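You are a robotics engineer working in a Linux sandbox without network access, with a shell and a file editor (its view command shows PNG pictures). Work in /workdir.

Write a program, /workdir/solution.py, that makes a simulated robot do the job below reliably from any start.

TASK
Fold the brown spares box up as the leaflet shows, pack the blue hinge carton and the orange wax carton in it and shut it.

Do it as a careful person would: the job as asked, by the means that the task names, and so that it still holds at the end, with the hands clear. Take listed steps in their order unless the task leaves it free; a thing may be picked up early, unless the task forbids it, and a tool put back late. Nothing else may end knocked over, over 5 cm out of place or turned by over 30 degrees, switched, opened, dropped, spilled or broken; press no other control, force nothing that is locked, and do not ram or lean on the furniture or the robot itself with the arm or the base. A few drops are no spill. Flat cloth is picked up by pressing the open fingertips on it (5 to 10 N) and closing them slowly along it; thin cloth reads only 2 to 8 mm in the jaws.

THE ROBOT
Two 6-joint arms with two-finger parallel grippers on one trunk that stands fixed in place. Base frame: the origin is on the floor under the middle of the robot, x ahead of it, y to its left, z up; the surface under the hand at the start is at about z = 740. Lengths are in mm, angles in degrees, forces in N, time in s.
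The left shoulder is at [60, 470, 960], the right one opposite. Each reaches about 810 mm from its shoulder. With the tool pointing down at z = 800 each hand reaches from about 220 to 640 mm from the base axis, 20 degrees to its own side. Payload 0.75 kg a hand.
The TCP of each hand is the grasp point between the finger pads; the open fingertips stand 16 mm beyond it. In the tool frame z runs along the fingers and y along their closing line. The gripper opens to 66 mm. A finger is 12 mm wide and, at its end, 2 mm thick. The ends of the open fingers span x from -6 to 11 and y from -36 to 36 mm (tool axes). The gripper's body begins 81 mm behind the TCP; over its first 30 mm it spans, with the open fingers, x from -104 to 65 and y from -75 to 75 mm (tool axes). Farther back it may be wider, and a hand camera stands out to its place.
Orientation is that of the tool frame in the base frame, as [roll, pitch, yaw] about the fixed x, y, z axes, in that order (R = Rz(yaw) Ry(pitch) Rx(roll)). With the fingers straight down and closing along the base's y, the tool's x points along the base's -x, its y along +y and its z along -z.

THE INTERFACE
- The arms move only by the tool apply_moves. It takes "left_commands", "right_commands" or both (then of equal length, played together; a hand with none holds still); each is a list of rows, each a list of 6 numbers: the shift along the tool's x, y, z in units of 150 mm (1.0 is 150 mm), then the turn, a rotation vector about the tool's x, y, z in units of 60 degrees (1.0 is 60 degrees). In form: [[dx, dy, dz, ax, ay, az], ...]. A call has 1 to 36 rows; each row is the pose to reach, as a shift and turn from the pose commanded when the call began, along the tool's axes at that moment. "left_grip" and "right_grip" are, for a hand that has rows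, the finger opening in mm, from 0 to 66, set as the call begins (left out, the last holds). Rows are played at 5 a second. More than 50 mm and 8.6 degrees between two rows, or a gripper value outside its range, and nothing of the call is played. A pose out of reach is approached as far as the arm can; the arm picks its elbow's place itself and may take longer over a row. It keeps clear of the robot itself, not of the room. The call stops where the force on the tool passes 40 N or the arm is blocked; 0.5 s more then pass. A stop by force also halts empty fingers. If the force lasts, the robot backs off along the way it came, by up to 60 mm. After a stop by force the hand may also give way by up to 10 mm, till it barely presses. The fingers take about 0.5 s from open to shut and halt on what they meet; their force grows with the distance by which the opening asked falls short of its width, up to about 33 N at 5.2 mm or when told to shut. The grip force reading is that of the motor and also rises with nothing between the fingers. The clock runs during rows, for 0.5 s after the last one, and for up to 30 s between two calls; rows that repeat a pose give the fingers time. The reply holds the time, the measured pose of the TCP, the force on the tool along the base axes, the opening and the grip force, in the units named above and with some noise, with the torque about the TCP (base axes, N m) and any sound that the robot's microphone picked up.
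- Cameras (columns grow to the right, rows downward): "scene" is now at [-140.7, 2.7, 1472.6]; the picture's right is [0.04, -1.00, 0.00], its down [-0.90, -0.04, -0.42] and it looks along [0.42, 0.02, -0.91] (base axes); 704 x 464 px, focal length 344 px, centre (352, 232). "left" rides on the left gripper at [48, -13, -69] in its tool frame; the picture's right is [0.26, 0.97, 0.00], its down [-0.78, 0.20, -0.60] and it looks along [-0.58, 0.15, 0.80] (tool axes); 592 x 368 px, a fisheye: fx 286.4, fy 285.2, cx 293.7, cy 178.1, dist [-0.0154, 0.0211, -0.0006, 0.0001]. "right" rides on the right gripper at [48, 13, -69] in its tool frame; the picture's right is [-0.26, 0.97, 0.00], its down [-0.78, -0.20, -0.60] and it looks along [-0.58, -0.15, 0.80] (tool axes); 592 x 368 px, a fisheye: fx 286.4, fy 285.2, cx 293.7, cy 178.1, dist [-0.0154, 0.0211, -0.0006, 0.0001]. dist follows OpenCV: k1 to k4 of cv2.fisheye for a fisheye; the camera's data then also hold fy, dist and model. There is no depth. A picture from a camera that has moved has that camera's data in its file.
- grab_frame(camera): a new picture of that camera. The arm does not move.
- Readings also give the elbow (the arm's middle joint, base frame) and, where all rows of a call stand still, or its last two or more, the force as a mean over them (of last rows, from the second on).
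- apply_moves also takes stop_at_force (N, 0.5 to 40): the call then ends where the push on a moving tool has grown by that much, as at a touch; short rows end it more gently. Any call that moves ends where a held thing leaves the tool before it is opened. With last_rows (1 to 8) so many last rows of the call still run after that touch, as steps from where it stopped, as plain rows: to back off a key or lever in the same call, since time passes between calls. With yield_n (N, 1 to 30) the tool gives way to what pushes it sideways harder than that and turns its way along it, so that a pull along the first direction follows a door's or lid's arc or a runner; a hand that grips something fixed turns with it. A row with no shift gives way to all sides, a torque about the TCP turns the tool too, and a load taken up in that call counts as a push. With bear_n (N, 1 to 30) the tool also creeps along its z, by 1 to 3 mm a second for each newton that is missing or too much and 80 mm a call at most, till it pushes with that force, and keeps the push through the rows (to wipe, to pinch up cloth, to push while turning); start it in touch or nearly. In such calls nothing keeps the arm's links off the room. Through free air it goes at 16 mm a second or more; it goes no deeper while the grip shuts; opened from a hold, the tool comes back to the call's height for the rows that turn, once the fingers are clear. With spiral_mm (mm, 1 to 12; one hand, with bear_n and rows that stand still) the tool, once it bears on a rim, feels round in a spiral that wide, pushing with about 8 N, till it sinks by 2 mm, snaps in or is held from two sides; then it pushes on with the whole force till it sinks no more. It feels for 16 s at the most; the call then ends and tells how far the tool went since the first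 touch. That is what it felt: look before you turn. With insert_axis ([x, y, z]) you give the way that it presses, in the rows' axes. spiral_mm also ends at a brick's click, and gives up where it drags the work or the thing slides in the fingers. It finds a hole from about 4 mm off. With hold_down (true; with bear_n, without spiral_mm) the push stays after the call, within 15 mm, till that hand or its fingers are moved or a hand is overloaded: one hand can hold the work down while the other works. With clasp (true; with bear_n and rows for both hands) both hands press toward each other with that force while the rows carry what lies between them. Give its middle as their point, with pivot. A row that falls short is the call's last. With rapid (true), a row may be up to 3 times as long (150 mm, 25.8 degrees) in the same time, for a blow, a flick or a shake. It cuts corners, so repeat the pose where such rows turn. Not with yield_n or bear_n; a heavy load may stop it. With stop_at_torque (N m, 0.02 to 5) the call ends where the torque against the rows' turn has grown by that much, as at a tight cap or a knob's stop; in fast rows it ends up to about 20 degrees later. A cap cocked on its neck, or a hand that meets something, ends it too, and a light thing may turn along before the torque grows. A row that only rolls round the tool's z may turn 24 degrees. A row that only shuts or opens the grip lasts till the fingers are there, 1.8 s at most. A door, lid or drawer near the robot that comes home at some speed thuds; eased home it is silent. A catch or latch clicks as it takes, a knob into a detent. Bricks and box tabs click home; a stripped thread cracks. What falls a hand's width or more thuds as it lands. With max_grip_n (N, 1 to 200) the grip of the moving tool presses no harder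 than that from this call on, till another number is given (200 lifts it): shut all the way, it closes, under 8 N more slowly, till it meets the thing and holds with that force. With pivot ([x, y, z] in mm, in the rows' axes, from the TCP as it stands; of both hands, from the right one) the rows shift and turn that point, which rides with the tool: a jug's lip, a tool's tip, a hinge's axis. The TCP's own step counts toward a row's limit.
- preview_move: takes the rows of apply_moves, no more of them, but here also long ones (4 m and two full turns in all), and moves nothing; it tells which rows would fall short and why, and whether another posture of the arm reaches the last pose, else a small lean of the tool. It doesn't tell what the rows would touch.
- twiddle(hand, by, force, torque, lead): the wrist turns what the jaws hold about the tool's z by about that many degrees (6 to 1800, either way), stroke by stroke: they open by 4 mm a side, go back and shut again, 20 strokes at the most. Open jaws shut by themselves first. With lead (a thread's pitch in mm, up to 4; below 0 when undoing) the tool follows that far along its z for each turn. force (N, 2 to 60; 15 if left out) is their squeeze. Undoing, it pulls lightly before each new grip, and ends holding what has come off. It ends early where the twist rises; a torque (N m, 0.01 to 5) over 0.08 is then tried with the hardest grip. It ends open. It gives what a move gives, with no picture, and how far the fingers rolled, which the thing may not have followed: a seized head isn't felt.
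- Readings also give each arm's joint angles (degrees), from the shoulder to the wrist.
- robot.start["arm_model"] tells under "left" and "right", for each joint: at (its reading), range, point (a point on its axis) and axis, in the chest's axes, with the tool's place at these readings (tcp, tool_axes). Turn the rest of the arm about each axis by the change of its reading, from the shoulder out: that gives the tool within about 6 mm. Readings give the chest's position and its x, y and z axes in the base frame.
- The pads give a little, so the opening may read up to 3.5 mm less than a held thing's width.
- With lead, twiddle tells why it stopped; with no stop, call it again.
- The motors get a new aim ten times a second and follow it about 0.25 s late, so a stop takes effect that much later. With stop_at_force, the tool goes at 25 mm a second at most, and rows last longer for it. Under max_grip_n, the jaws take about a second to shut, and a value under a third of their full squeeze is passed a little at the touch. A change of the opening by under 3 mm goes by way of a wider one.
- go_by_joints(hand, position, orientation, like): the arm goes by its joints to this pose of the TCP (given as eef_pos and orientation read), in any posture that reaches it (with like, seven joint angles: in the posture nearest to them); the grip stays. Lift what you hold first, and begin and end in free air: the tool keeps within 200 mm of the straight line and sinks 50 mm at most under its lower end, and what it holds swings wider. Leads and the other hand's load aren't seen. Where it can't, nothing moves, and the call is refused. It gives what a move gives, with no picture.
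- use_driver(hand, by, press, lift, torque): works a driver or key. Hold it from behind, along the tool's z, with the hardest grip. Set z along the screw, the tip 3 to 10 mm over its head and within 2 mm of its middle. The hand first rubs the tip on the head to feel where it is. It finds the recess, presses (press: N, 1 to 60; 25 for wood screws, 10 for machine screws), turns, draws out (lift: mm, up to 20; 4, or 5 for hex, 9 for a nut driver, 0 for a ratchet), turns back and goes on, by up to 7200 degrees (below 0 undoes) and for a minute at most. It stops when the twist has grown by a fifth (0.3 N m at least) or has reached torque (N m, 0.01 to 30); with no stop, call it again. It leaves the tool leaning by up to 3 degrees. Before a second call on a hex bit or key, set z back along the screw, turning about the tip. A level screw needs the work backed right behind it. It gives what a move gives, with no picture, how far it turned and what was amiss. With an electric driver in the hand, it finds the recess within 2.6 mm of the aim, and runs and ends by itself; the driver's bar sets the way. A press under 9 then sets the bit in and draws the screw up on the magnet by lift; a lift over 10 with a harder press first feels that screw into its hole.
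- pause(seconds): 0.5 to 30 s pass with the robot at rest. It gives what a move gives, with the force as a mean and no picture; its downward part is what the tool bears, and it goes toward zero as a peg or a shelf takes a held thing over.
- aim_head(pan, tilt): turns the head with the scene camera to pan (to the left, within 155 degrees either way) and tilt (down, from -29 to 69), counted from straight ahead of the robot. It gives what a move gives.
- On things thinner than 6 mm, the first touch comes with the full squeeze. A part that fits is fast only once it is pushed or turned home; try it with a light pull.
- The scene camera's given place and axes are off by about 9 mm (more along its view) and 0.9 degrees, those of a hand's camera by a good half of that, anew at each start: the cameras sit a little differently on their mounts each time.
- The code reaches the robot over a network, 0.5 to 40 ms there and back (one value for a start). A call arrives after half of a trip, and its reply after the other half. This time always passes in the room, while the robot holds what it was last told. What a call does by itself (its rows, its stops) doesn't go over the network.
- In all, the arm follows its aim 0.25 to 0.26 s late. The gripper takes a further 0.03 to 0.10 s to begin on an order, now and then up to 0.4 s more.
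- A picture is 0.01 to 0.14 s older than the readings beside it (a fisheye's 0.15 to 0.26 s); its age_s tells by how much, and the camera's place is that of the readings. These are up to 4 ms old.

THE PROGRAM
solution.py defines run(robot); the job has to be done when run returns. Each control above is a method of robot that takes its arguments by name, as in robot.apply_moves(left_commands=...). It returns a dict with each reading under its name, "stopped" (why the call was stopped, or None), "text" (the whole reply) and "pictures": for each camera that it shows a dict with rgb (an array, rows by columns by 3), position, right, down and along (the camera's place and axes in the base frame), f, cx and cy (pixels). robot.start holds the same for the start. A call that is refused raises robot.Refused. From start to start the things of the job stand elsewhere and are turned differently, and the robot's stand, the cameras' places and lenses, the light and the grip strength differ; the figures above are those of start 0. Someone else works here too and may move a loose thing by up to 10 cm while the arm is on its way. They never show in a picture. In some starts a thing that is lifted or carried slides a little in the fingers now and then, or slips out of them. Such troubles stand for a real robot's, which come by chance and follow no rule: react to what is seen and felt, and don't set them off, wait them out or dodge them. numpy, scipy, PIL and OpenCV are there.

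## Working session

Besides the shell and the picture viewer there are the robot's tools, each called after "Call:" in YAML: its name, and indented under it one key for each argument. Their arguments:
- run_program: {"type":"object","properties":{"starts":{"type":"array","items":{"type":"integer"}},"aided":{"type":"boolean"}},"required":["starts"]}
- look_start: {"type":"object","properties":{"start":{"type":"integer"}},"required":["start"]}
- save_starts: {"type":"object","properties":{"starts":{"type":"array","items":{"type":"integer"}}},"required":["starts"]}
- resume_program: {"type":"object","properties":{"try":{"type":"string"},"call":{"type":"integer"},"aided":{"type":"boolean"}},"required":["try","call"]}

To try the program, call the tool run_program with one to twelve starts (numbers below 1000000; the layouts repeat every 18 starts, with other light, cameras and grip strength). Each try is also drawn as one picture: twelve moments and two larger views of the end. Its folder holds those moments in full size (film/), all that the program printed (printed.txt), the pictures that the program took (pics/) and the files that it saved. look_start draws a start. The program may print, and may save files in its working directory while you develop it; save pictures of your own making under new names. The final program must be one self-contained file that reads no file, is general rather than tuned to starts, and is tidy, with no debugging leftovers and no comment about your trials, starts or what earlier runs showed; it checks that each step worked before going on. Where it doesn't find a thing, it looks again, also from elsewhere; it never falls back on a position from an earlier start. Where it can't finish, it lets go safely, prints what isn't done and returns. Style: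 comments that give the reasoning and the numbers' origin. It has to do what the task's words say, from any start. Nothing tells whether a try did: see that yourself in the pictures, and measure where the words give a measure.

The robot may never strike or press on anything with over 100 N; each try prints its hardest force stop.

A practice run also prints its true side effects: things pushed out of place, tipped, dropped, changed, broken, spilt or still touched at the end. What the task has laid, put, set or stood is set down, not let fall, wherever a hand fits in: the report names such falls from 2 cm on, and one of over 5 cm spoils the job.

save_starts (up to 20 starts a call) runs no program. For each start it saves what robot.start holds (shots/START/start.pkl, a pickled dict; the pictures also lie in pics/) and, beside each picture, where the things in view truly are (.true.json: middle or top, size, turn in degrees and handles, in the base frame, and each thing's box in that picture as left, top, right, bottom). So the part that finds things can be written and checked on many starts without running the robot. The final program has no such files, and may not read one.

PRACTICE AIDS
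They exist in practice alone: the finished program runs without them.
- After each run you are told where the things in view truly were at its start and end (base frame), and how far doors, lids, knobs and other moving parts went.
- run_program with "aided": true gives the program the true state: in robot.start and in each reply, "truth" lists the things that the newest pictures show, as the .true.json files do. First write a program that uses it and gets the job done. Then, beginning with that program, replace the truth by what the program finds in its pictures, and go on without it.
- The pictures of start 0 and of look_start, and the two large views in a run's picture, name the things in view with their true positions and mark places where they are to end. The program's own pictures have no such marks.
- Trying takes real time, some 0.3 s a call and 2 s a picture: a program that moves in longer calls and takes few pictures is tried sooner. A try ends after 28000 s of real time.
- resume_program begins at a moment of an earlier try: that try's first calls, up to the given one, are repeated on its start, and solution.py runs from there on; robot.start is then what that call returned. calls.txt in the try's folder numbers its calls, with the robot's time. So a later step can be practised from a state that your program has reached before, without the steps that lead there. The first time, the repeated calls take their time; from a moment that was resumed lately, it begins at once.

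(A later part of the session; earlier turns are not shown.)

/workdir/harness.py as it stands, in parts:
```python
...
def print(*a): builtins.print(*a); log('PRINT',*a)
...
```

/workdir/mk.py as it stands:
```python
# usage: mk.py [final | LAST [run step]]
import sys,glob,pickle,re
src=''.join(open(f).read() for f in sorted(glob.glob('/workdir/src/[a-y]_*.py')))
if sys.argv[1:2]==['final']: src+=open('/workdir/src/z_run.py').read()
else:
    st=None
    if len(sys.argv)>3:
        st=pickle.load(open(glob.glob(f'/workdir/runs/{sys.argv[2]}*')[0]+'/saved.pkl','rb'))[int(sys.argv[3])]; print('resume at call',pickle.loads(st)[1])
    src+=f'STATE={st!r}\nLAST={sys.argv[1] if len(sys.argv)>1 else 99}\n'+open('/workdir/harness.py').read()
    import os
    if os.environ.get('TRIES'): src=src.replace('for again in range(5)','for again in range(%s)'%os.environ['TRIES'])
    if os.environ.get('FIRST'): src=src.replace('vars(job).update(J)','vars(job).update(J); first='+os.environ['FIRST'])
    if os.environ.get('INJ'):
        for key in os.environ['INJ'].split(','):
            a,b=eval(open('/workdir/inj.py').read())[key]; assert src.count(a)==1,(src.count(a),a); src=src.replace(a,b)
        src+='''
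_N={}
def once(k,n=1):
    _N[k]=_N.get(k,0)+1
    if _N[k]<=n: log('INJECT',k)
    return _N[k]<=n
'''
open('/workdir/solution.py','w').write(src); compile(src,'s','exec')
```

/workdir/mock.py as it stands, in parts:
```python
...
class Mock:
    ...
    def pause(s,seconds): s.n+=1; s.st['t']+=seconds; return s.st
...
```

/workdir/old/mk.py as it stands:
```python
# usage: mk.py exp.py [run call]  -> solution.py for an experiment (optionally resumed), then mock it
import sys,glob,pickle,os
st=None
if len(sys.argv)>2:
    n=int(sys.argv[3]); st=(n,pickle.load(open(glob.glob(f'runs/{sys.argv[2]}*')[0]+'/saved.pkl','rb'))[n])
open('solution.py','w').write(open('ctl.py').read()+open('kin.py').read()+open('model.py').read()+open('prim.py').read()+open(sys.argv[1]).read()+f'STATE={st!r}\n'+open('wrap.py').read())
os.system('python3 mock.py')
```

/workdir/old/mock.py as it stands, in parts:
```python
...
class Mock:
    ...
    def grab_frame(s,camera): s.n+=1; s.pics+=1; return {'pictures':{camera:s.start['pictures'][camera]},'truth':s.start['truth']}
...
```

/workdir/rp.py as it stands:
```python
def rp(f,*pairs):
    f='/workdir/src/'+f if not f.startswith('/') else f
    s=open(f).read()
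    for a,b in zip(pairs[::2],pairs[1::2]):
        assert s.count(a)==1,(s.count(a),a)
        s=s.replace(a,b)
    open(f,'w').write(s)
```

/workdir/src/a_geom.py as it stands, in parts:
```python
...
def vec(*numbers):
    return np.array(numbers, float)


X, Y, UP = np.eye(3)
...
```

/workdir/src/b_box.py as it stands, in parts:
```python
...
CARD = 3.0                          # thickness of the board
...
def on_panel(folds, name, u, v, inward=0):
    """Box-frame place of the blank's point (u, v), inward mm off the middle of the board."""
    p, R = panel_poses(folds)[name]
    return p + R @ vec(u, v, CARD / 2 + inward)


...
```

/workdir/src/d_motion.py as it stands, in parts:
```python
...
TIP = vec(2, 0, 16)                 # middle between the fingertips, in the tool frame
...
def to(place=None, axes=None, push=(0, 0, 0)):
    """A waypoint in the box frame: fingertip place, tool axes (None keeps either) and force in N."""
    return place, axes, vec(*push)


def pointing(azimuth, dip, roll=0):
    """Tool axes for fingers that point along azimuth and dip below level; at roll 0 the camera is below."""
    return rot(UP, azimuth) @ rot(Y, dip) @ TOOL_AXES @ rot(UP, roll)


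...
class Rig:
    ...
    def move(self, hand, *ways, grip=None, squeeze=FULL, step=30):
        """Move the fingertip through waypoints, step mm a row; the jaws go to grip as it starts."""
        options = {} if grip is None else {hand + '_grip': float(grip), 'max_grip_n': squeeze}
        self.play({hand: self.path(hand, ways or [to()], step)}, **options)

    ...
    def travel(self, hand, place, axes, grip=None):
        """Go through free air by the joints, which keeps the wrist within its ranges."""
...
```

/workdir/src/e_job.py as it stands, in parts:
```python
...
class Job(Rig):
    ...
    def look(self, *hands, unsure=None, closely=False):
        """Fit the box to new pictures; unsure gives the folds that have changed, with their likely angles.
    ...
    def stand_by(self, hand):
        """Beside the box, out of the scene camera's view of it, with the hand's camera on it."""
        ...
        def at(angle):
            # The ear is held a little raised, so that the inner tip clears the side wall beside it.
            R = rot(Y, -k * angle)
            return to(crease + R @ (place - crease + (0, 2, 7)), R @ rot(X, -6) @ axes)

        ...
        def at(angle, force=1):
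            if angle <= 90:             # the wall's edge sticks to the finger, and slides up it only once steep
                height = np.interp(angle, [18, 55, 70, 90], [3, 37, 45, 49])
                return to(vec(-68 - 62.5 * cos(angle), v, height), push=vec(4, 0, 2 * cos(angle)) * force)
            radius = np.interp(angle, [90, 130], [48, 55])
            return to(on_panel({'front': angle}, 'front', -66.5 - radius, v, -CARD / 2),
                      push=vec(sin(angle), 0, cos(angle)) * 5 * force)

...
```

Call:
resume_program:
  try: "097_start68"
  call: 141
  aided: true

```text
start 68: the program ran to its end; ended at 272 s after 35 calls; force stops 0; side effects: spares box is still touched; picture: runs/101_start68/film.png
truly, at the start (base frame, mm): brown spares box middle [295.0, 38.0, 741.0], turned -115.0 degrees; blue hinge carton middle [473.0, 330.0, 749.0], turned 97.0 degrees; brown spares box inside top [299.0, 36.0, 743.0], turned -115.0 degrees; orange wax carton middle [275.0, -303.0, 749.0], turned -147.0 degrees; brown spares box right back ear middle [326.0, -125.0, 741.0], turned to 0.0 degrees (shut 90.0, open 0.0); brown spares box right outer wall middle [236.0, -89.0, 741.0], turned to 0.0 degrees (shut 90.0, open 0.0); brown spares box right lid wing middle [422.0, -154.0, 741.0], turned to 0.0 degrees (shut 90.0, open 0.0); brown spares box right wall top middle [222.0, -121.0, 741.0], turned to 0.0 degrees (shut 90.0, open 0.0); brown spares box right inner wall middle [207.0, -152.0, 741.0], turned to 0.0 degrees (shut 90.0, open 0.0); brown spares box back wall middle [384.0, -4.0, 741.0], turned to -0.0 degrees (shut 90.0, open 0.0); brown spares box left outer wall middle [354.0, 165.0, 741.0], turned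 to 0.0 degrees (shut 90.0, open 0.0); brown spares box left front ear middle [264.0, 201.0, 741.0], turned to -0.0 degrees (shut 90.0, open 0.0); brown spares box left wall top middle [368.0, 196.0, 741.0], turned to 0.0 degrees (shut 90.0, open 0.0); brown spares box left inner wall middle [383.0, 227.0, 741.0], turned to 0.0 degrees (shut 90.0, open 0.0); brown spares box lid middle [472.0, -44.0, 741.0], turned to -0.0 degrees (shut 90.0, open 0.0); brown spares box right front ear middle [151.0, -44.0, 741.0], turned to -0.0 degrees (shut 90.0, open 0.0)
truly, at the end (base frame, mm): brown spares box middle [359.0, 15.0, 741.0], turned -74.0 degrees; blue hinge carton middle [330.0, 436.0, 749.0], turned 89.0 degrees; brown spares box inside top [363.0, 16.0, 743.0], turned -74.0 degrees; orange wax carton middle [283.0, -295.0, 749.0], turned -90.0 degrees; brown spares box left outer wall middle [321.0, 150.0, 741.0], turned to 0.0 degrees (shut 90.0, open 0.0); brown spares box front wall middle [296.0, -2.0, 773.0], turned to 92.9 degrees (shut 90.0, open 0.0); brown spares box left wall top middle [311.0, 184.0, 742.0], turned to 0.1 degrees (shut 90.0, open 0.0); brown spares box left front ear middle [245.0, 118.0, 773.0], turned to -33.1 degrees (shut 90.0, open 0.0); brown spares box left back ear middle [413.0, 171.0, 752.0], turned to 0.4 degrees (shut 90.0, open 0.0); brown spares box back wall middle [451.0, 41.0, 752.0], turned to 19.6 degrees (shut 90.0, open 0.0); brown spares box left inner wall middle [302.0, 217.0, 742.0], turned to 0.0 degrees (shut 90.0, open 0.0); brown spares box left lid wing middle [507.0, 183.0, 785.0], turned to 0.3 degrees (shut 90.0, open 0.0); brown spares box lid middle [539.0, 66.0, 784.0], turned to -0.3 degrees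 (shut 90.0, open 0.0); brown spares box right outer wall middle [397.0, -119.0, 741.0], turned to 0.0 degrees (shut 90.0, open 0.0); brown spares box right front ear middle [316.0, -132.0, 773.0], turned to -33.1 degrees (shut 90.0, open 0.0); brown spares box right back ear middle [485.0, -89.0, 758.0], turned to 12.4 degrees (shut 90.0, open 0.0)
truly, parts that move: brown spares box right back ear turns from 90 (shut) to 0 (open) degrees: 0 at the start, 0 to 12.4 on the way, 12.4 at the end; brown spares box right outer wall turns from 90 (shut) to 0 (open) degrees: 0 at the start, 0 to 0.2 on the way, 0 at the end; brown spares box right lid wing turns from 90 (shut) to 0 (open) degrees: 0 at the start, 0 to 0 on the way, 0 at the end; brown spares box right wall top turns from 90 (shut) to 0 (open) degrees: 0 at the start, 0 to 1.3 on the way, 1.2 at the end; brown spares box right inner wall turns from 90 (shut) to 0 (open) degrees: 0 at the start, 0 to 0 on the way, -0 at the end; brown spares box back wall turns from 90 (shut) to 0 (open) degrees: -0 at the start, -0 to 20 on the way, 19.6 at the end; brown spares box left outer wall turns from 90 (shut) to 0 (open) degrees: 0 at the start, 0 to 0.7 on the way, 0 at the end; brown spares box left front ear turns from 90 (shut) to 0 (open) degrees: -0 at the start, -60.9 to 0.8 on the way, -33.1 at the end
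```

```bash
cd /workdir && grep -v "^   A" runs/101_start68/log.txt
```

```text
STEP 6 press the front ear flat after call 141 t=227
#142~flatten_ear:5 R[-91 -149 62] e[ 0.6  1.1 -0.9] F[9 8 -6] w0.0/23 | x=349 y=13 yaw=12 rfe=12 back=20 front=23
#143 flatten_ear:6 R[-95 -151 4] e[-2.7 -0.8  1.1] F[-5 -3 19] w0.0/22 | rfe=-0 front=0 rbe=12
#144 flatten_ear:7 R[-91 -150 63] e[0.5 0.1 0.1] F[0 0 -7] w0.0/23 | rfe=6 front=10
STEP 7 fold up the front wall after call 144 t=234
#145 press:10 L[7 64 4] e[-0.1 -2.1  0.6] F[-3 7 24] w0.0/22 |
#146~fold_front:16 R[-133 -42 67] e[-1.   0.2  0.1] F[-7 -7 4] w66.1/0 |
#147 fold_front:17 R[-131 -40 7] e[0.3 2.4 3.8] F[-8 -10 13] w65.5/0 |
#148 fold_front:18 R[-129 -38 6] e[-2.2  4.1  2.5] F[-17 -11 11] w66.1/0 |
#150 fold_front:18 R[-127 -39 11] e[-3.9  3.2 -0.5] F[-7 -1 -8] w66.1/0 | front=15
#152 fold_front:18 R[-124 -40 19] e[-5.4  2.3 -1.6] F[-9 -1 -8] w66.1/0 | x=352 yaw=13 front=21
#154 fold_front:18 R[-119 -40 26] e[-7.1  2.1 -2.4] F[-10 -3 -6] w66.1/0 | front=28
#156 fold_front:18 R[-111 -40 35] e[-6.9  2.  -1.1] F[-10 -4 -7] w66.1/0 | x=354 yaw=14 front=38
#158 fold_front:18 R[-104 -39 42] e[-7.6  2.8  0.6] F[-16 -9 4] w66.1/0 | y=15 front=46
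#160 fold_front:18 R[-92 -37 47] e[-5.2  5.3  1.8] F[-17 -8 7] w66.1/0 | x=356 front=59
#162 fold_front:18 R[-80 -36 50] e[-2.6  5.9  2.5] F[-14 -5 5] w66.1/0 | front=71
#164 fold_front:18 R[-69 -37 51] e[-1.1  5.   1.9] F[-14 -5 4] w66.1/0 | yaw=15 front=81
LOOK0 #168 [358.8  21.9  15.5] err [1.8 6.7 0.6] front=79/82
#169 fold_front:22 R[-32 -36 40] e[-3.6  5.9 -1.6] F[-16 -3 6] w66.1/0 | x=358 yaw=16 rfe=-0 front=134
#170 fold_front:22 R[-24 -36 29] e[-6.4  5.8  3.1] F[-19 -11 18] w66.1/0 | rfe=-36 lfe=-36 front=150
#172 fold_front:24 R[-99 -71 90] e[ 0.9  1.4 -0.2] F[10 7 -7] w66.1/0 | rfe=-33 lfe=-33 front=93
#173~stand_by:7 R[-90 -296 189] e[ 1.7  2.  -0.7] F[11 1 -2] w66.1/0 |
LOOK1 #176 [361.7  21.4  16.6] err [2.9 6.4 0.8] front=91/93 lfe=-35/-33 rfe=-33/-33
STEP 8 fold up the back wall after call 176 t=271
PEAK MB 136 cpu 3.877766564
```

```bash
cd /workdir && cp old/src_096/e_job.py src/e_job.py && python3 - <<'E'
from rp import rp
rp('e_job.py',
'''        self.move(hand, to(vec(60, -250, 130)))
''','''        self.stand_by(hand)
''',
'''            # Pressing it flat takes the wall down with it, which springs back to 10 degrees.
            arm.tip, place, start = TIP, vec(-92, -150, CARD), 10
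            self.travel(hand, place + 60 * UP, pointing(90, 75), 0)
            self.move(hand, to(place + 10 * UP), *[to(place, push=-7 * UP)] * 9)
''','''            # It is pressed flat close to the wall's crease, so that the wall loses only a few degrees.
            arm.tip, place, start = TIP, vec(-76, -150, 4), start - 5
            self.travel(hand, place + 60 * UP, pointing(90, 75), 0)
            self.move(hand, to(place + 10 * UP), *[to(place, push=-3 * UP)] * 9)
''',
'''                height = np.interp(angle, [22, 55, 90], [6, 38, 49])
''','''                height = np.interp(angle, [22, 55, 70, 90], [6, 37, 45, 49])
''')
E
TRIES=1 python3 mk.py 7 097_start68 6
```

```text
resume at call 141
```

Call:
resume_program:
  try: "097_start68"
  call: 141
  aided: true

```text
start 68: the program ran to its end; ended at 268 s after 18 calls; force stops 0; side effects: spares box is still touched; picture: runs/102_start68/film.png
truly, at the start (base frame, mm): brown spares box middle [295.0, 38.0, 741.0], turned -115.0 degrees; blue hinge carton middle [473.0, 330.0, 749.0], turned 97.0 degrees; brown spares box inside top [299.0, 36.0, 743.0], turned -115.0 degrees; orange wax carton middle [275.0, -303.0, 749.0], turned -147.0 degrees; brown spares box right back ear middle [326.0, -125.0, 741.0], turned to 0.0 degrees (shut 90.0, open 0.0); brown spares box right outer wall middle [236.0, -89.0, 741.0], turned to 0.0 degrees (shut 90.0, open 0.0); brown spares box right lid wing middle [422.0, -154.0, 741.0], turned to 0.0 degrees (shut 90.0, open 0.0); brown spares box right wall top middle [222.0, -121.0, 741.0], turned to 0.0 degrees (shut 90.0, open 0.0); brown spares box right inner wall middle [207.0, -152.0, 741.0], turned to 0.0 degrees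 (shut 90.0, open 0.0); brown spares box back wall middle [384.0, -4.0, 741.0], turned to -0.0 degrees (shut 90.0, open 0.0); brown spares box left outer wall middle [354.0, 165.0, 741.0], turned to 0.0 degrees (shut 90.0, open 0.0); brown spares box left front ear middle [264.0, 201.0, 741.0], turned to -0.0 degrees (shut 90.0, open 0.0); brown spares box left wall top middle [368.0, 196.0, 741.0], turned to 0.0 degrees (shut 90.0, open 0.0); brown spares box left inner wall middle [383.0, 227.0, 741.0], turned to 0.0 degrees (shut 90.0, open 0.0); brown spares box lid middle [472.0, -44.0, 741.0], turned to -0.0 degrees (shut 90.0, open 0.0); brown spares box right front ear middle [151.0, -44.0, 741.0], turned to -0.0 degrees (shut 90.0, open 0.0)
truly, at the end (base frame, mm): brown spares box middle [357.0, 14.0, 741.0], turned -75.0 degrees; blue hinge carton middle [330.0, 436.0, 749.0], turned 89.0 degrees; brown spares box inside top [360.0, 15.0, 743.0], turned -75.0 degrees; orange wax carton middle [283.0, -295.0, 749.0], turned -90.0 degrees; brown spares box left outer wall middle [320.0, 149.0, 741.0], turned to 0.0 degrees (shut 90.0, open 0.0); brown spares box front wall middle [294.0, -3.0, 773.0], turned to 92.4 degrees (shut 90.0, open 0.0); brown spares box left wall top middle [311.0, 183.0, 742.0], turned to 0.1 degrees (shut 90.0, open 0.0); brown spares box left front ear middle [245.0, 119.0, 772.0], turned to -31.3 degrees (shut 90.0, open 0.0); brown spares box left back ear middle [413.0, 169.0, 752.0], turned to 0.4 degrees (shut 90.0, open 0.0); brown spares box back wall middle [450.0, 39.0, 752.0], turned to 19.6 degrees (shut 90.0, open 0.0); brown spares box left inner wall middle [302.0, 216.0, 742.0], turned to 0.0 degrees (shut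 90.0, open 0.0); brown spares box left lid wing middle [507.0, 180.0, 785.0], turned to 0.3 degrees (shut 90.0, open 0.0); brown spares box lid middle [537.0, 63.0, 784.0], turned to -0.4 degrees (shut 90.0, open 0.0); brown spares box right outer wall middle [393.0, -121.0, 741.0], turned to 0.0 degrees (shut 90.0, open 0.0); brown spares box right front ear middle [312.0, -133.0, 772.0], turned to -31.3 degrees (shut 90.0, open 0.0); brown spares box right back ear middle [481.0, -91.0, 758.0], turned to 12.4 degrees (shut 90.0, open 0.0)
truly, parts that move: brown spares box right back ear turns from 90 (shut) to 0 (open) degrees: 0 at the start, 0 to 12.4 on the way, 12.4 at the end; brown spares box right outer wall turns from 90 (shut) to 0 (open) degrees: 0 at the start, 0 to 0.1 on the way, 0 at the end; brown spares box right lid wing turns from 90 (shut) to 0 (open) degrees: 0 at the start, 0 to 0 on the way, 0 at the end; brown spares box right wall top turns from 90 (shut) to 0 (open) degrees: 0 at the start, 0 to 1.3 on the way, 1.3 at the end; brown spares box right inner wall turns from 90 (shut) to 0 (open) degrees: 0 at the start, 0 to 0 on the way, -0 at the end; brown spares box back wall turns from 90 (shut) to 0 (open) degrees: -0 at the start, -0 to 20 on the way, 19.6 at the end; brown spares box left outer wall turns from 90 (shut) to 0 (open) degrees: 0 at the start, 0 to 0.7 on the way, 0 at the end; brown spares box left front ear turns from 90 (shut) to 0 (open) degrees: -0 at the start, -58.2 to 0.8 on the way, -31.3 at the end
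```

```bash
cd /workdir && grep -v "^   A" runs/102_start68/log.txt
```

```text
STEP 6 fold up the front wall after call 141 t=227
#142 press:10 L[7 65 4] e[-0.4 -1.8  0.6] F[-4 8 24] w0.0/23 | x=349 y=13 yaw=12 rfe=12 back=20 front=23 rbe=12
#143~fold_front:19 R[-76 -149 63] e[-0.   0.8 -0.9] F[11 6 -5] w0.0/23 |
#144 fold_front:20 R[-76 -150 6] e[-0.1 -0.1  1.9] F[-5 -2 12] w0.0/23 | rfe=-1 front=16
#145 fold_front:21 R[-76 -150 62] e[-0.3 -0.3 -1.8] F[-1 0 -8] w0.0/23 | rfe=6 front=17
#146~fold_front:23 R[-130 -42 70] e[-0.6  0.2 -0.4] F[-7 -7 4] w66.1/0 |
#147 fold_front:24 R[-130 -41 7] e[-0.9  1.2  1.1] F[-6 -8 9] w65.8/0 |
#148 fold_front:25 R[-68 -38 49] e[-0.5  3.7  0.1] F[-14 -7 5] w66.1/0 | x=352 yaw=13 front=87
LOOK0 #151 [354.3  20.1  13.9] err [1.9 6.3 0.8] front=86/87 rfe=13/6
#152 fold_front:29 R[-30 -39 39] e[-1.4  3.4 -2.2] F[-15 -5 5] w66.1/0 | x=356 yaw=15 rfe=0 front=134
#153 fold_front:29 R[-21 -38 29] e[-4.   3.9  2.7] F[-17 -10 18] w66.1/0 | rfe=-37 lfe=-37 front=150
#155 fold_front:31 R[-97 -72 91] e[3.  0.  0.8] F[10 8 -6] w66.1/0 | rfe=-31 lfe=-31 front=92
#156~stand_by:7 R[-77 -299 190] e[ 1.1  0.6 -0.5] F[12 1 -2] w66.1/0 |
LOOK1 #159 [359.6  20.3  15.8] err [3.  6.1 0.6] front=90/92 lfe=-33/-31 rfe=-29/-31
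STEP 7 fold up the back wall after call 159 t=267
PEAK MB 137 cpu 4.290341686
```

```bash
cd /workdir; python3 - <<'E'
from rp import rp
rp('e_job.py',
'''        self.look(hand, unsure={'front': 80})       # the sliding edge drags the blank along by some 15 mm
''','''        self.look(hand, unsure={'front': 85})       # the sliding edge may drag the blank along
''')
E
python3 mk.py 99 097_start68 6; cat runs/096_start68/printed.txt
```

```text
resume at call 141
Trying to fold the left wing: the left wing fold stands at only 21 degrees
Trying to fold the left wing: the left wing fold stands at only 26 degrees
The box is folded up, packed and shut.
```

Call:
resume_program:
  try: "097_start68"
  call: 141
  aided: true

```text
start 68: the program ran to its end; ended at 972 s after 373 calls; force stops 0; side effects: none; picture: runs/103_start68/film.png
truly, at the start (base frame, mm): brown spares box middle [295.0, 38.0, 741.0], turned -115.0 degrees; blue hinge carton middle [473.0, 330.0, 749.0], turned 97.0 degrees; brown spares box inside top [299.0, 36.0, 743.0], turned -115.0 degrees; orange wax carton middle [275.0, -303.0, 749.0], turned -147.0 degrees; brown spares box right back ear middle [326.0, -125.0, 741.0], turned to 0.0 degrees (shut 90.0, open 0.0); brown spares box right outer wall middle [236.0, -89.0, 741.0], turned to 0.0 degrees (shut 90.0, open 0.0); brown spares box right lid wing middle [422.0, -154.0, 741.0], turned to 0.0 degrees (shut 90.0, open 0.0); brown spares box right wall top middle [222.0, -121.0, 741.0], turned to 0.0 degrees (shut 90.0, open 0.0); brown spares box right inner wall middle [207.0, -152.0, 741.0], turned to 0.0 degrees (shut 90.0, open 0.0); brown spares box back wall middle [384.0, -4.0, 741.0],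 turned to -0.0 degrees (shut 90.0, open 0.0); brown spares box left outer wall middle [354.0, 165.0, 741.0], turned to 0.0 degrees (shut 90.0, open 0.0); brown spares box left front ear middle [264.0, 201.0, 741.0], turned to -0.0 degrees (shut 90.0, open 0.0); brown spares box left wall top middle [368.0, 196.0, 741.0], turned to 0.0 degrees (shut 90.0, open 0.0); brown spares box left inner wall middle [383.0, 227.0, 741.0], turned to 0.0 degrees (shut 90.0, open 0.0); brown spares box lid middle [472.0, -44.0, 741.0], turned to -0.0 degrees (shut 90.0, open 0.0); brown spares box right front ear middle [151.0, -44.0, 741.0], turned to -0.0 degrees (shut 90.0, open 0.0)
truly, at the end (base frame, mm): brown spares box left wall top middle [376.0, 103.0, 804.0], turned to 91.4 degrees (shut 90.0, open 0.0); brown spares box right wall top middle [372.0, -107.0, 804.0], turned to 91.4 degrees (shut 90.0, open 0.0); brown spares box left outer wall middle [376.0, 107.0, 773.0], turned to 89.6 degrees (shut 90.0, open 0.0); brown spares box right outer wall middle [372.0, -110.0, 773.0], turned to 89.6 degrees (shut 90.0, open 0.0); brown spares box left lid wing middle [375.0, 96.0, 779.0], turned to 89.1 degrees (shut 90.0, open 0.0); brown spares box left inner wall middle [376.0, 100.0, 773.0], turned to 87.9 degrees (shut 90.0, open 0.0); brown spares box right inner wall middle [372.0, -103.0, 773.0], turned to 88.0 degrees (shut 90.0, open 0.0); brown spares box lid middle [374.0, -2.0, 802.0], turned to 90.9 degrees (shut 90.0, open 0.0); brown spares box front wall middle [307.0, -1.0, 773.0], turned to 89.1 degrees (shut 90.0, open 0.0)
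truly, parts that move: brown spares box right back ear turns from 90 (shut) to 0 (open) degrees: 0 at the start, -76.7 to 146.5 on the way, 89.6 at the end; brown spares box right outer wall turns from 90 (shut) to 0 (open) degrees: 0 at the start, -0.1 to 90.4 on the way, 89.6 at the end; brown spares box right lid wing turns from 90 (shut) to 0 (open) degrees: 0 at the start, -15.4 to 163.5 on the way, 89.1 at the end; brown spares box right wall top turns from 90 (shut) to 0 (open) degrees: 0 at the start, -0.6 to 98.8 on the way, 91.4 at the end; brown spares box right inner wall turns from 90 (shut) to 0 (open) degrees: 0 at the start, 0 to 109.9 on the way, 88 at the end; brown spares box back wall turns from 90 (shut) to 0 (open) degrees: -0 at the start, -0 to 161.7 on the way, 91.2 at the end; brown spares box left outer wall turns from 90 (shut) to 0 (open) degrees: 0 at the start, -0.3 to 90.4 on the way, 89.6 at the end; brown spares box left front ear turns from 90 (shut) to 0 (open) degrees: -0 at the start, -59.1 to 147.7 on the way, 89.6 at the end
DONE
```

```bash
cd /workdir && grep "PRINT\|STOP" runs/103_start68/log.txt; sed -n '/STEP 17/,/STEP 19/p' runs/103_start68/log.txt
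```

```text
PRINT DONE
STEP 17 fold the right wing after call 444 t=802
#445~fold_wing:17 R[98 -188 116] e[-0.4 -0.2  0.3] F[-13 -2 4] w56.0/0 |
#446 fold_wing:18 R[86 -138 115] e[-2.   1.8 -1.2] F[-12 -4 4] w56.0/0 |
#447 fold_wing:20 R[18 -124 108] e[-5.5  4.3 -0.9] F[12 1 -9] w55.6/0 | x=372 y=-4 yaw=-2 back=91 lid=7 rw=58
#448 fold_wing:20 R[23 -98 114] e[-0.6  1.4 -1.8] F[0 -2 -10] w56.0/0 | x=375 y=-1 yaw=-1 lid=1 rw=93
#449 fold_wing:20 R[38 -69 117] e[ 3.5 -0.1  1.3] F[-11 -7 5] w56.0/0 | x=377 y=2 yaw=1 lid=-2 rw=132
#450 fold_wing:22 R[63 -71 120] e[ 2.3 -3.5 -4.9] F[11 6 -10] w11.2/2 | x=375 y=-0 yaw=-0 back=89 lid=2 rw=164
#451 fold_wing:23 R[40 -65 125] e[-0.4  2.1 -0.2] F[12 7 -10] w65.5/0 | rw=90
#452 fold_wing:24 R[40 -186 148] e[-0.6  1.3 -1.4] F[11 3 -8] w65.5/0 | rw=87
#453~stand_by:7 R[-29 -293 189] e[ 0.2  1.5 -1.1] F[11 1 1] w65.5/0 |
LOOK25 #456 [377.8   6.1   0.4] err [2.4 6.1 0.6] back=89/89 lid=1/1 rw=86/87
STEP 18 fold the left wing after call 456 t=827
#457 let_go:6 L[-67 29 28] e[-2.8  5.  -4.8] F[-1 1 -8] w1.8/33 |
#458 let_go:7 L[-100 53 100] e[-0.7 -1.4  0.4] F[7 -12 -4] w29.7/0 |
#460~stand_by:7 L[-26 284 189] e[-0.5  0.2 -0.6] F[8 -4 -2] w65.8/0 |
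#462~hover:3 R[-102 -59 98] e[-0.5  1.2 -0.6] F[-5 -9 2] w43.4/0 |
LOOK26 #465 [377.    5.    0.3] err [1.6 6.  0.5]
#466 clamp_front:12 R[-68 -31 29] e[-2.  -0.6 -2.7] F[-4 -3 5] w43.4/0 |
#467 clamp_front:13 R[-68 -30 29] e[-1.4 -0.1 -2.8] F[-4 -4 6] w1.8/33 | x=374
#468 clamp_front:20 R[-67 -30 29] e[-0.9 -0.1 -2.7] F[3 5 12] w1.8/33 |
LOOK27 #471 [376.8   4.6   0.2] err [2.4 5.7 1.1] lid=1/1 lw=2/0
#472~fold_wing:17 L[93 189 116] e[-0.5  1.  -0.5] F[-12 1 4] w55.6/0 |
#473 fold_wing:18 L[82 138 117] e[-1.8 -1.4 -0.1] F[-12 5 5] w55.6/0 |
#474 fold_wing:20 L[20 125 110] e[-5.6 -3.7 -0.2] F[14 -2 -9] w55.6/0 | back=91 lw=55 lid=8
#475 fold_wing:20 L[21 97 115] e[-3.7 -2.2 -1.8] F[0 4 -10] w56.0/0 | lw=94 lid=-1
#476 fold_wing:20 L[38 68 118] e[ 2.1 -0.4  0.8] F[-12 7 5] w56.0/1 | yaw=-1 lw=138 lid=-4
#477 fold_wing:22 L[63 67 122] e[ 0.2  0.3 -3.4] F[12 -7 -11] w12.2/2 | back=89 lw=164 lid=0
#478 fold_wing:23 L[42 65 125] e[-0.1 -1.6 -0.3] F[12 -5 -8] w66.1/0 | lw=94
#479 fold_wing:24 L[44 187 150] e[ 1.6 -0.2  0.2] F[10 -3 -8] w66.1/0 | lw=89
#480~stand_by:7 L[-25 286 189] e[ 1.   0.  -1.4] F[10 -2 0] w66.1/0 |
LOOK28 #483 [377.4   4.1   0.6] err [3.7 5.9 1.6] back=89/89 lid=0/-0 lw=89/89
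STEP 19 shut the lid after call 483 t=880
```

```bash
cd /workdir && wc -l runs/096_start68/calls.txt; grep -n "left_grip.\{0,4\}56" runs/096_start68/calls.txt | cut -c1-200 | head; sed -n 470,490p runs/096_start68/calls.txt | cut -c1-160; cat replay.py | head -30
```

```text
606 runs/096_start68/calls.txt
470 842.0 s pause
471 842.0 s grab_frame
472 842.3 s grab_frame
473 847.8 s apply_moves
474 849.9 s apply_moves
475 856.5 s apply_moves
476 857.2 s apply_moves
477 863.7 s apply_moves
478 864.4 s apply_moves
479 865.4 s pause
480 865.4 s grab_frame
481 865.8 s grab_frame
482 867.9 s apply_moves
483 868.8 s apply_moves
484 869.5 s apply_moves
485 870.5 s pause
486 870.5 s grab_frame
487 870.9 s grab_frame
488 881.0 s apply_moves
489 882.0 s apply_moves
490 884.5 s apply_moves
# replay.py RUN [look numbers to draw]
exec(open('/workdir/dv.py').read())
taken,looks,mkview=loadrun(sys.argv[1]); show=list(map(int,sys.argv[2:])); ims=[]
for i,L in enumerate(looks):
    if show and i not in show: continue
    views=[mkview(j) for j in viewsof(taken,L)]; T=L['truth']
    exp={**L['before'],**({k:round(T[k]/3)*3 for k in L['before'] if k in NAMES and k in T} if not os.environ.get('RAW') else {}),**L['unsure']}
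    t=time.time(); box,share=follow(views,exp,list(L["unsure"]))
    print(i,'%.1fs %.2f'%(time.time()-t,share),place_of(box)-place_of(T) if 'x' in T else place_of(box),*[f"{ab(n)}={box.get(n,0):.0f}/{T.get(n,999):.0f}" for n in NAMES[1:] if n in L['unsure'] or abs(box.get(n,0)-T.get(n,box.get(n,0)))>3])
    if show: ims+=[cv2.resize(draw(v,box),(592,368),interpolation=cv2.INTER_AREA) for v in views]
if ims: mont(ims)
```

```bash
cd /workdir && sed -n 488,512p runs/096_start68/calls.txt | tr '\n' ';'; cat > solution.py <<'E'
import numpy as np
def run(robot):
    r=robot.pause(seconds=0.5)
    print(r['left_eef_pos'],r['left_orientation'],r['left_grip_width'])
    for c in ('scene','left'):
        o=robot.grab_frame(camera=c)
        print([(t['name'][17:],t.get('now')) for t in o['truth'] if 'wing' in t['name'] or 'lid' in t['name'] or 'back wall' in t['name']])
E
```

```text
488 881.0 s apply_moves;489 882.0 s apply_moves;490 884.5 s apply_moves;491 887.0 s apply_moves;492 889.6 s apply_moves;493 891.2 s apply_moves;494 892.4 s apply_moves;495 894.0 s apply_moves;496 896.6 s apply_moves;497 897.6 s pause;498 897.6 s grab_frame;499 898.0 s grab_frame;500 906.8 s pause;501 907.5 s go_by_joints;502 908.2 s apply_moves;503 908.9 s apply_moves;504 909.8 s apply_moves;505 910.5 s go_by_joints;506 911.2 s apply_moves;507 913.4 s apply_moves;508 919.9 s apply_moves;509 920.6 s apply_moves;510 921.6 s pause;511 921.6 s grab_frame;512 922.0 s grab_frame;
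```

Call:
resume_program:
  try: "096_start68"
  call: 490
  aided: true

```text
start 68: the program ran to its end; ended at 886 s after 3 calls; force stops 0; side effects: spares box front is still touched; spares box left dust is still touched; picture: runs/104_start68/film.png
truly, at the start (base frame, mm): brown spares box middle [295.0, 38.0, 741.0], turned -115.0 degrees; blue hinge carton middle [473.0, 330.0, 749.0], turned 97.0 degrees; brown spares box inside top [299.0, 36.0, 743.0], turned -115.0 degrees; orange wax carton middle [275.0, -303.0, 749.0], turned -147.0 degrees; brown spares box right back ear middle [326.0, -125.0, 741.0], turned to 0.0 degrees (shut 90.0, open 0.0); brown spares box right outer wall middle [236.0, -89.0, 741.0], turned to 0.0 degrees (shut 90.0, open 0.0); brown spares box right lid wing middle [422.0, -154.0, 741.0], turned to 0.0 degrees (shut 90.0, open 0.0); brown spares box right wall top middle [222.0, -121.0, 741.0], turned to 0.0 degrees (shut 90.0, open 0.0); brown spares box right inner wall middle [207.0, -152.0, 741.0], turned to 0.0 degrees (shut 90.0, open 0.0); brown spares box back wall middle [384.0, -4.0, 741.0], turned to -0.0 degrees (shut 90.0, open 0.0); brown spares box left outer wall middle [354.0, 165.0, 741.0], turned to 0.0 degrees (shut 90.0, open 0.0); brown spares box left front ear middle [264.0, 201.0, 741.0], turned to -0.0 degrees (shut 90.0, open 0.0); brown spares box left wall top middle [368.0, 196.0, 741.0], turned to 0.0 degrees (shut 90.0, open 0.0); brown spares box left inner wall middle [383.0, 227.0, 741.0], turned to 0.0 degrees (shut 90.0, open 0.0); brown spares box lid middle [472.0, -44.0, 741.0], turned to -0.0 degrees (shut 90.0, open 0.0); brown spares box right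 front ear middle [151.0, -44.0, 741.0], turned to -0.0 degrees (shut 90.0, open 0.0)
truly, at the end (base frame, mm): brown spares box middle [376.0, -2.0, 742.0], turned -90.0 degrees; blue hinge carton middle [377.0, 34.0, 753.0], turned -180.0 degrees; brown spares box inside top [380.0, -2.0, 743.0], turned -90.0 degrees; orange wax carton middle [380.0, -38.0, 752.0], turned 180.0 degrees; brown spares box left lid wing middle [431.0, 116.0, 871.0], turned to 22.9 degrees (shut 90.0, open 0.0); brown spares box front wall middle [310.0, -2.0, 773.0], turned to 91.2 degrees (shut 90.0, open 0.0); brown spares box left wall top middle [376.0, 103.0, 805.0], turned to 90.9 degrees (shut 90.0, open 0.0); brown spares box right front ear middle [339.0, -107.0, 771.0], turned to 89.6 degrees (shut 90.0, open 0.0); brown spares box left outer wall middle [376.0, 106.0, 773.0], turned to 89.6 degrees (shut 90.0, open 0.0); brown spares box left inner wall middle [376.0, 99.0, 773.0], turned to 88.5 degrees (shut 90.0, open 0.0); brown spares box right inner wall middle [375.0, -104.0, 773.0], turned to 86.9 degrees (shut 90.0, open 0.0); brown spares box right wall top middle [375.0, -108.0, 804.0], turned to 92.4 degrees (shut 90.0, open 0.0); brown spares box right outer wall middle [375.0, -111.0, 773.0], turned to 89.6 degrees (shut 90.0, open 0.0); brown spares box left front ear middle [340.0, 103.0, 771.0], turned to 89.6 degrees (shut 90.0, open 0.0); brown spares box right back ear middle [411.0, -108.0, 771.0], turned to 89.6 degrees (shut 90.0, open 0.0); brown spares box lid middle [439.0, -3.0, 870.0], turned to 0.0 degrees (shut 90.0, open 0.0)
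truly, parts that move: brown spares box right back ear turns from 90 (shut) to 0 (open) degrees: 0 at the start, -63.1 to 145.1 on the way, 89.6 at the end; brown spares box right outer wall turns from 90 (shut) to 0 (open) degrees: 0 at the start, -1 to 90.4 on the way, 89.6 at the end; brown spares box right lid wing turns from 90 (shut) to 0 (open) degrees: 0 at the start, -15.8 to 161.5 on the way, 90.2 at the end; brown spares box right wall top turns from 90 (shut) to 0 (open) degrees: 0 at the start, -0.6 to 98.7 on the way, 92.4 at the end; brown spares box right inner wall turns from 90 (shut) to 0 (open) degrees: 0 at the start, 0 to 109.5 on the way, 86.9 at the end; brown spares box back wall turns from 90 (shut) to 0 (open) degrees: -0 at the start, -0 to 157.4 on the way, 88 at the end; brown spares box left outer wall turns from 90 (shut) to 0 (open) degrees: 0 at the start, -4.7 to 90.4 on the way, 89.6 at the end; brown spares box left front ear turns from 90 (shut) to 0 (open) degrees: -0 at the start, -60.4 to 147.5 on the way, 89.6 at the end
[404.9, 125.8, 846.6] [172.8, 68.5, 75.0] 56.0
[('left lid wing', 22.9)]
[('left lid wing', 22.9)]
```

```bash
cd /workdir && ls runs/104_start68/pics | tail -5; python3 - <<'E'
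import cv2,glob,numpy as np
f=sorted(glob.glob('runs/104_start68/pics/*.png'))[-2:]
a=[cv2.imread(x) for x in f]; print(f)
s=cv2.resize(a[0][90:274,204:500],(592,368),interpolation=cv2.INTER_CUBIC)
cv2.imwrite('v/w.png',np.hstack([s,a[1]]))
E
grep -n "wing" src/b_box.py; grep -h "fold_wing:20\|fold_wing:19" runs/09[0-5]*/log.txt runs/08*/log.txt 2>/dev/null | awk '{split($3,a,"["); if (a[2]<30 && ($4>112||$4<-112)) print}' | cut -c1-120 | head -30
```

```text
544_scene.json
544_scene.png
545_left.json
545_left.png
['runs/104_start68/pics/544_scene.png', 'runs/104_start68/pics/545_left.png']
21:    wing = [(130.5, 97.2), (135, 111), (148, 126.5), (168, 142), (190, 151.7), (234, 151.7), (252, 97.2)]
29:                ('wing', 'lid', wing)):
#480 fold_wing:20 R[19 -125 108] e[-4.9  3.9 -1.2] F[12 2 -9] w55.6/0 | x=374 y=-2 yaw=-2 back=91 lid=7 rw=57
#507 fold_wing:20 L[20 124 110] e[-6.7 -4.6 -1.2] F[13 -1 -9] w55.5/0 | tilt=2 lw=55 lid=8
#469 fold_wing:20 R[19 -125 109] e[-5.3  4.1 -0.6] F[15 2 -9] w55.7/0 | x=375 y=-2 yaw=-1 back=91 lid=7 rw=57
#496 fold_wing:20 L[21 124 111] e[-5.6 -4.4  0.1] F[14 -2 -9] w55.4/0 | tilt=2 lw=56 back=91 lid=7 front=91
#472 fold_wing:20 R[19 -127 108] e[-4.7  1.5 -1. ] F[13 1 -8] w55.6/0 | x=368 y=-4 yaw=-2 back=91 rw=54 lid=7
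#499 fold_wing:20 L[19 125 109] e[-6.2 -3.9 -0.9] F[12 -2 -9] w55.6/0 | back=91 lid=8 lw=58
#458 fold_wing:20 R[17 -125 107] e[-6.3  3.9 -1.3] F[14 1 -8] w55.6/0 | x=367 y=-1 yaw=-3 back=91 rw=60 lid=6
#488 fold_wing:20 L[21 124 110] e[-5.1 -4.1 -0.5] F[13 -1 -10] w55.4/0 | tilt=2 lw=53 lid=7
#460 fold_wing:20 R[19 -124 108] e[-4.9  4.2 -0.5] F[12 1 -8] w55.6/0 | x=373 yaw=-2 back=91 lid=8 rw=57
#487 fold_wing:20 L[18 125 109] e[-6.1 -4.  -0.8] F[11 -1 -9] w55.6/0 | tilt=2 lw=58 back=91 lid=8
#472 fold_wing:20 R[18 -125 108] e[-6.5  3.7 -1.7] F[14 1 -9] w55.6/0 | x=375 y=7 yaw=-1 back=91 lid=7 rw=58
#499 fold_wing:20 L[21 126 111] e[-4.3 -3.   0.1] F[13 -2 -9] w55.5/0 | tilt=2 lw=54 back=91 lid=8 front=91
#449 fold_wing:20 R[19 -125 108] e[-4.6  3.4 -0.7] F[14 2 -10] w55.7/0 | x=374 y=-3 yaw=-2 back=91 rw=57 lid=8
#480 fold_wing:20 L[20 125 109] e[-5.3 -3.5 -0.9] F[13 -2 -9] w55.4/0 | tilt=2 lid=8 lw=55
#482 fold_wing:20 R[18 -125 108] e[-5.8  3.6 -1.1] F[12 3 -10] w55.7/0 | x=376 y=1 yaw=-2 back=91 rw=58 lid=7
#509 fold_wing:20 L[20 125 110] e[-5.4 -3.8 -0. ] F[14 -2 -8] w55.7/0 | lw=56 back=91 lid=7
#470 fold_wing:20 R[19 -125 110] e[-5.6  3.7 -0.1] F[12 2 -8] w55.8/0 | x=373 y=-2 yaw=-2 back=91 lid=7 rw=57
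#500 fold_wing:20 L[19 125 109] e[-4.8 -3.5  0.2] F[12 -1 -9] w55.4/0 | tilt=2 back=91 lw=58 lid=8
#451 fold_wing:20 R[19 -125 109] e[-4.8  3.5 -0.6] F[13 2 -8] w55.7/0 | x=376 y=-1 yaw=-2 rw=60 lid=8 back=91
#478 fold_wing:20 L[20 126 110] e[-6.1 -3.1 -1.1] F[14 -2 -10] w55.5/0 | x=379 tilt=2 lid=7 lw=53
#516 fold_wing:20 L[12 119 110] e[-14.2  -9.7  -1. ] F[11 -4 -8] w55.8/0 |
#450 fold_wing:20 R[18 -126 108] e[-6.9  2.3 -1.3] F[13 1 -9] w55.8/0 | x=372 y=-2 yaw=-2 rw=57 back=91 lid=6
#488 fold_wing:20 R[12 -118 110] e[-14.5  10.8  -0.6] F[11 3 -7] w55.4/0 |
#515 fold_wing:20 L[21 125 111] e[-5.4 -3.9 -0.1] F[13 -3 -8] w55.4/0 | tilt=2 back=91 lid=8 lw=54
#482 fold_wing:20 R[19 -125 108] e[-5.3  3.4 -1.7] F[14 2 -9] w55.8/0 | x=370 y=4 yaw=-2 back=91 rw=58 lid=8
#509 fold_wing:20 L[20 125 110] e[-5.5 -3.9 -0.2] F[13 -2 -8] w55.4/0 | tilt=2 lid=7 lw=56
#470 fold_wing:20 R[18 -124 109] e[-6.4  4.2 -0.7] F[14 1 -10] w55.5/0 | x=378 y=1 yaw=-1 back=91 lid=6 rw=59
#497 fold_wing:20 L[22 124 112] e[-5.5 -4.7  0.2] F[11 -1 -8] w55.5/0 | tilt=2 lw=54 lid=7
#471 fold_wing:20 R[19 -126 108] e[-4.6  2.8 -1.1] F[14 1 -9] w55.5/0 | x=382 y=-6 yaw=-2 back=91 lid=7 rw=57
#498 fold_wing:20 L[19 125 109] e[-5.3 -3.7 -0. ] F[14 -2 -10] w55.5/0 | tilt=2 lw=55 back=91 lid=8 front=90
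```

View /workdir/v/w.png

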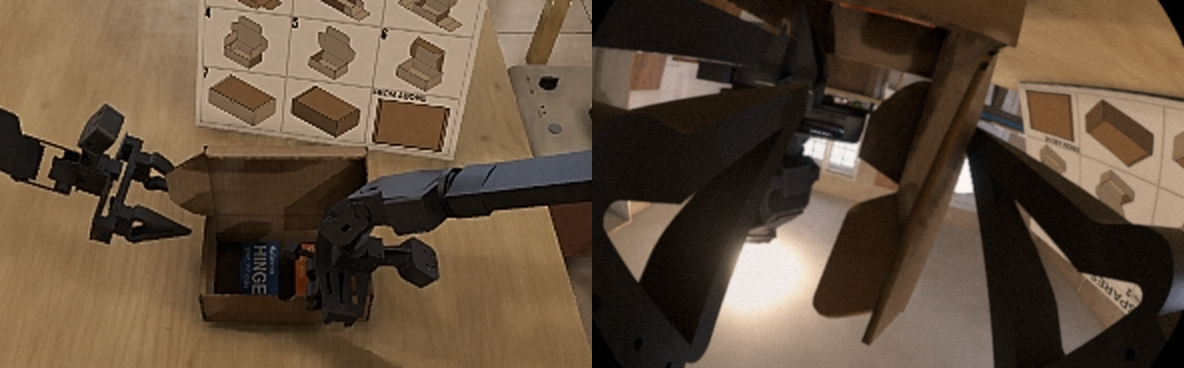

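```bash
cd /workdir && python3 - <<'E'
from rp import rp
rp('e_job.py',
'''        def at(angle, gap=2, radius=42):
''','''        def at(angle, gap=2, beyond=0):
''',
'''            return to(on_panel(folds, name, 182, s * (97.6 + radius), -gap),
''','''            # Halfway round, the finger gives way toward the wing's tapered edge, so there it aims farther in.
            radius = np.interp(angle, [0, 35, 60, 110], [42, 37, 37, 42]) + beyond
            return to(on_panel(folds, name, 185, s * (97.6 + radius), -gap),
''')
E
python3 mock.py 99 14 3 2>&1 | tail -12; python3 mk.py 99
```

```text
  238 r BYJ travel:16 fold_ears:21 rail-far -39 at [ 631. -320.  987.] d405-far -24 wrist-far -21
  239 r fold_ears:22 rail-far -39 at [ 631. -292.  932.] d405-far -23 wrist-far -21
  240 r fold_ears:24 rail-far -21 at [ 617. -228.  858.] d405-far -5 wrist-far -2
  276 r raise_side:17 HANDS 20
  326 l raise_side:17 HANDS 20
  350 r let_go:6 stand_by:3 pack:10 f+-front 2 f--front -1
  368 l set_down:3 pack:26 f+-floor 8 f--floor 8
  369 l set_down:7 pack:26 f+-blue 4 f+-floor 8 f--floor 8
  390 r set_down:3 pack:26 f+-floor 8 f--floor 8
  391 r set_down:7 pack:26 f+-oran 4 f+-floor 8 f--floor 8
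  403 l clamp_front:12 fold_flap:3 f--blue 15
layout 3 484 calls 118 pics 979 s
```

```bash
cd /workdir; diff src/e_job.py old/src_096/e_job.py; ls runs | tail -3; tail -3 solution.py | cut -c1-120; grep -n "^STATE\|^LAST" solution.py | cut -c1-40
```

```text
352c352
<                 height = np.interp(angle, [22, 55, 70, 90], [6, 37, 45, 49])
---
>                 height = np.interp(angle, [22, 55, 90], [6, 38, 49])
362,363c362,363
<             # It is pressed flat close to the wall's crease, so that the wall loses only a few degrees.
<             arm.tip, place, start = TIP, vec(-76, -150, 4), start - 5
---
>             # Pressing it flat takes the wall down with it, which springs back to 10 degrees.
>             arm.tip, place, start = TIP, vec(-92, -150, CARD), 10
365c365
<             self.move(hand, to(place + 10 * UP), *[to(place, push=-3 * UP)] * 9)
---
>             self.move(hand, to(place + 10 * UP), *[to(place, push=-7 * UP)] * 9)
371c371
<         self.look(hand, unsure={'front': 85})       # the sliding edge may drag the blank along
---
>         self.look(hand, unsure={'front': 80})       # the sliding edge drags the blank along by some 15 mm
377c377
<         self.stand_by(hand)
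---
>         self.move(hand, to(vec(60, -250, 130)))
784c784
<         def at(angle, gap=2, beyond=0):
---
>         def at(angle, gap=2, radius=42):
788,790c788
<             # Halfway round, the finger gives way toward the wing's tapered edge, so there it aims farther in.
<             radius = np.interp(angle, [0, 35, 60, 110], [42, 37, 37, 42]) + beyond
<             return to(on_panel(folds, name, 185, s * (97.6 + radius), -gap),
---
>             return to(on_panel(folds, name, 182, s * (97.6 + radius), -gap),
102_start68
103_start68
104_start68
    import resource; log('PEAK MB',resource.getrusage(0).ru_maxrss//1024,'cpu',time.process_time())
    pickle.dump(saved,open('saved.pkl','wb'))
    pickle.dump((job.taken,job.looks),open('pics.pkl','wb'))
1768:STATE=None
1769:LAST=99
```

```bash
cd /workdir && python3 - <<'E'
from rp import rp
rp('e_job.py','*at(0, 25, 90)[:2]','*at(0, 25, 48)[:2]')
E
python3 mock.py 99 14 2>&1 | grep -i "wing\|front:\|layout"; python3 mk.py 99
```

```text
  402 l clamp_front:12 fold_flap:3 f--blue 15
layout 14 483 calls 118 pics 979 s
```

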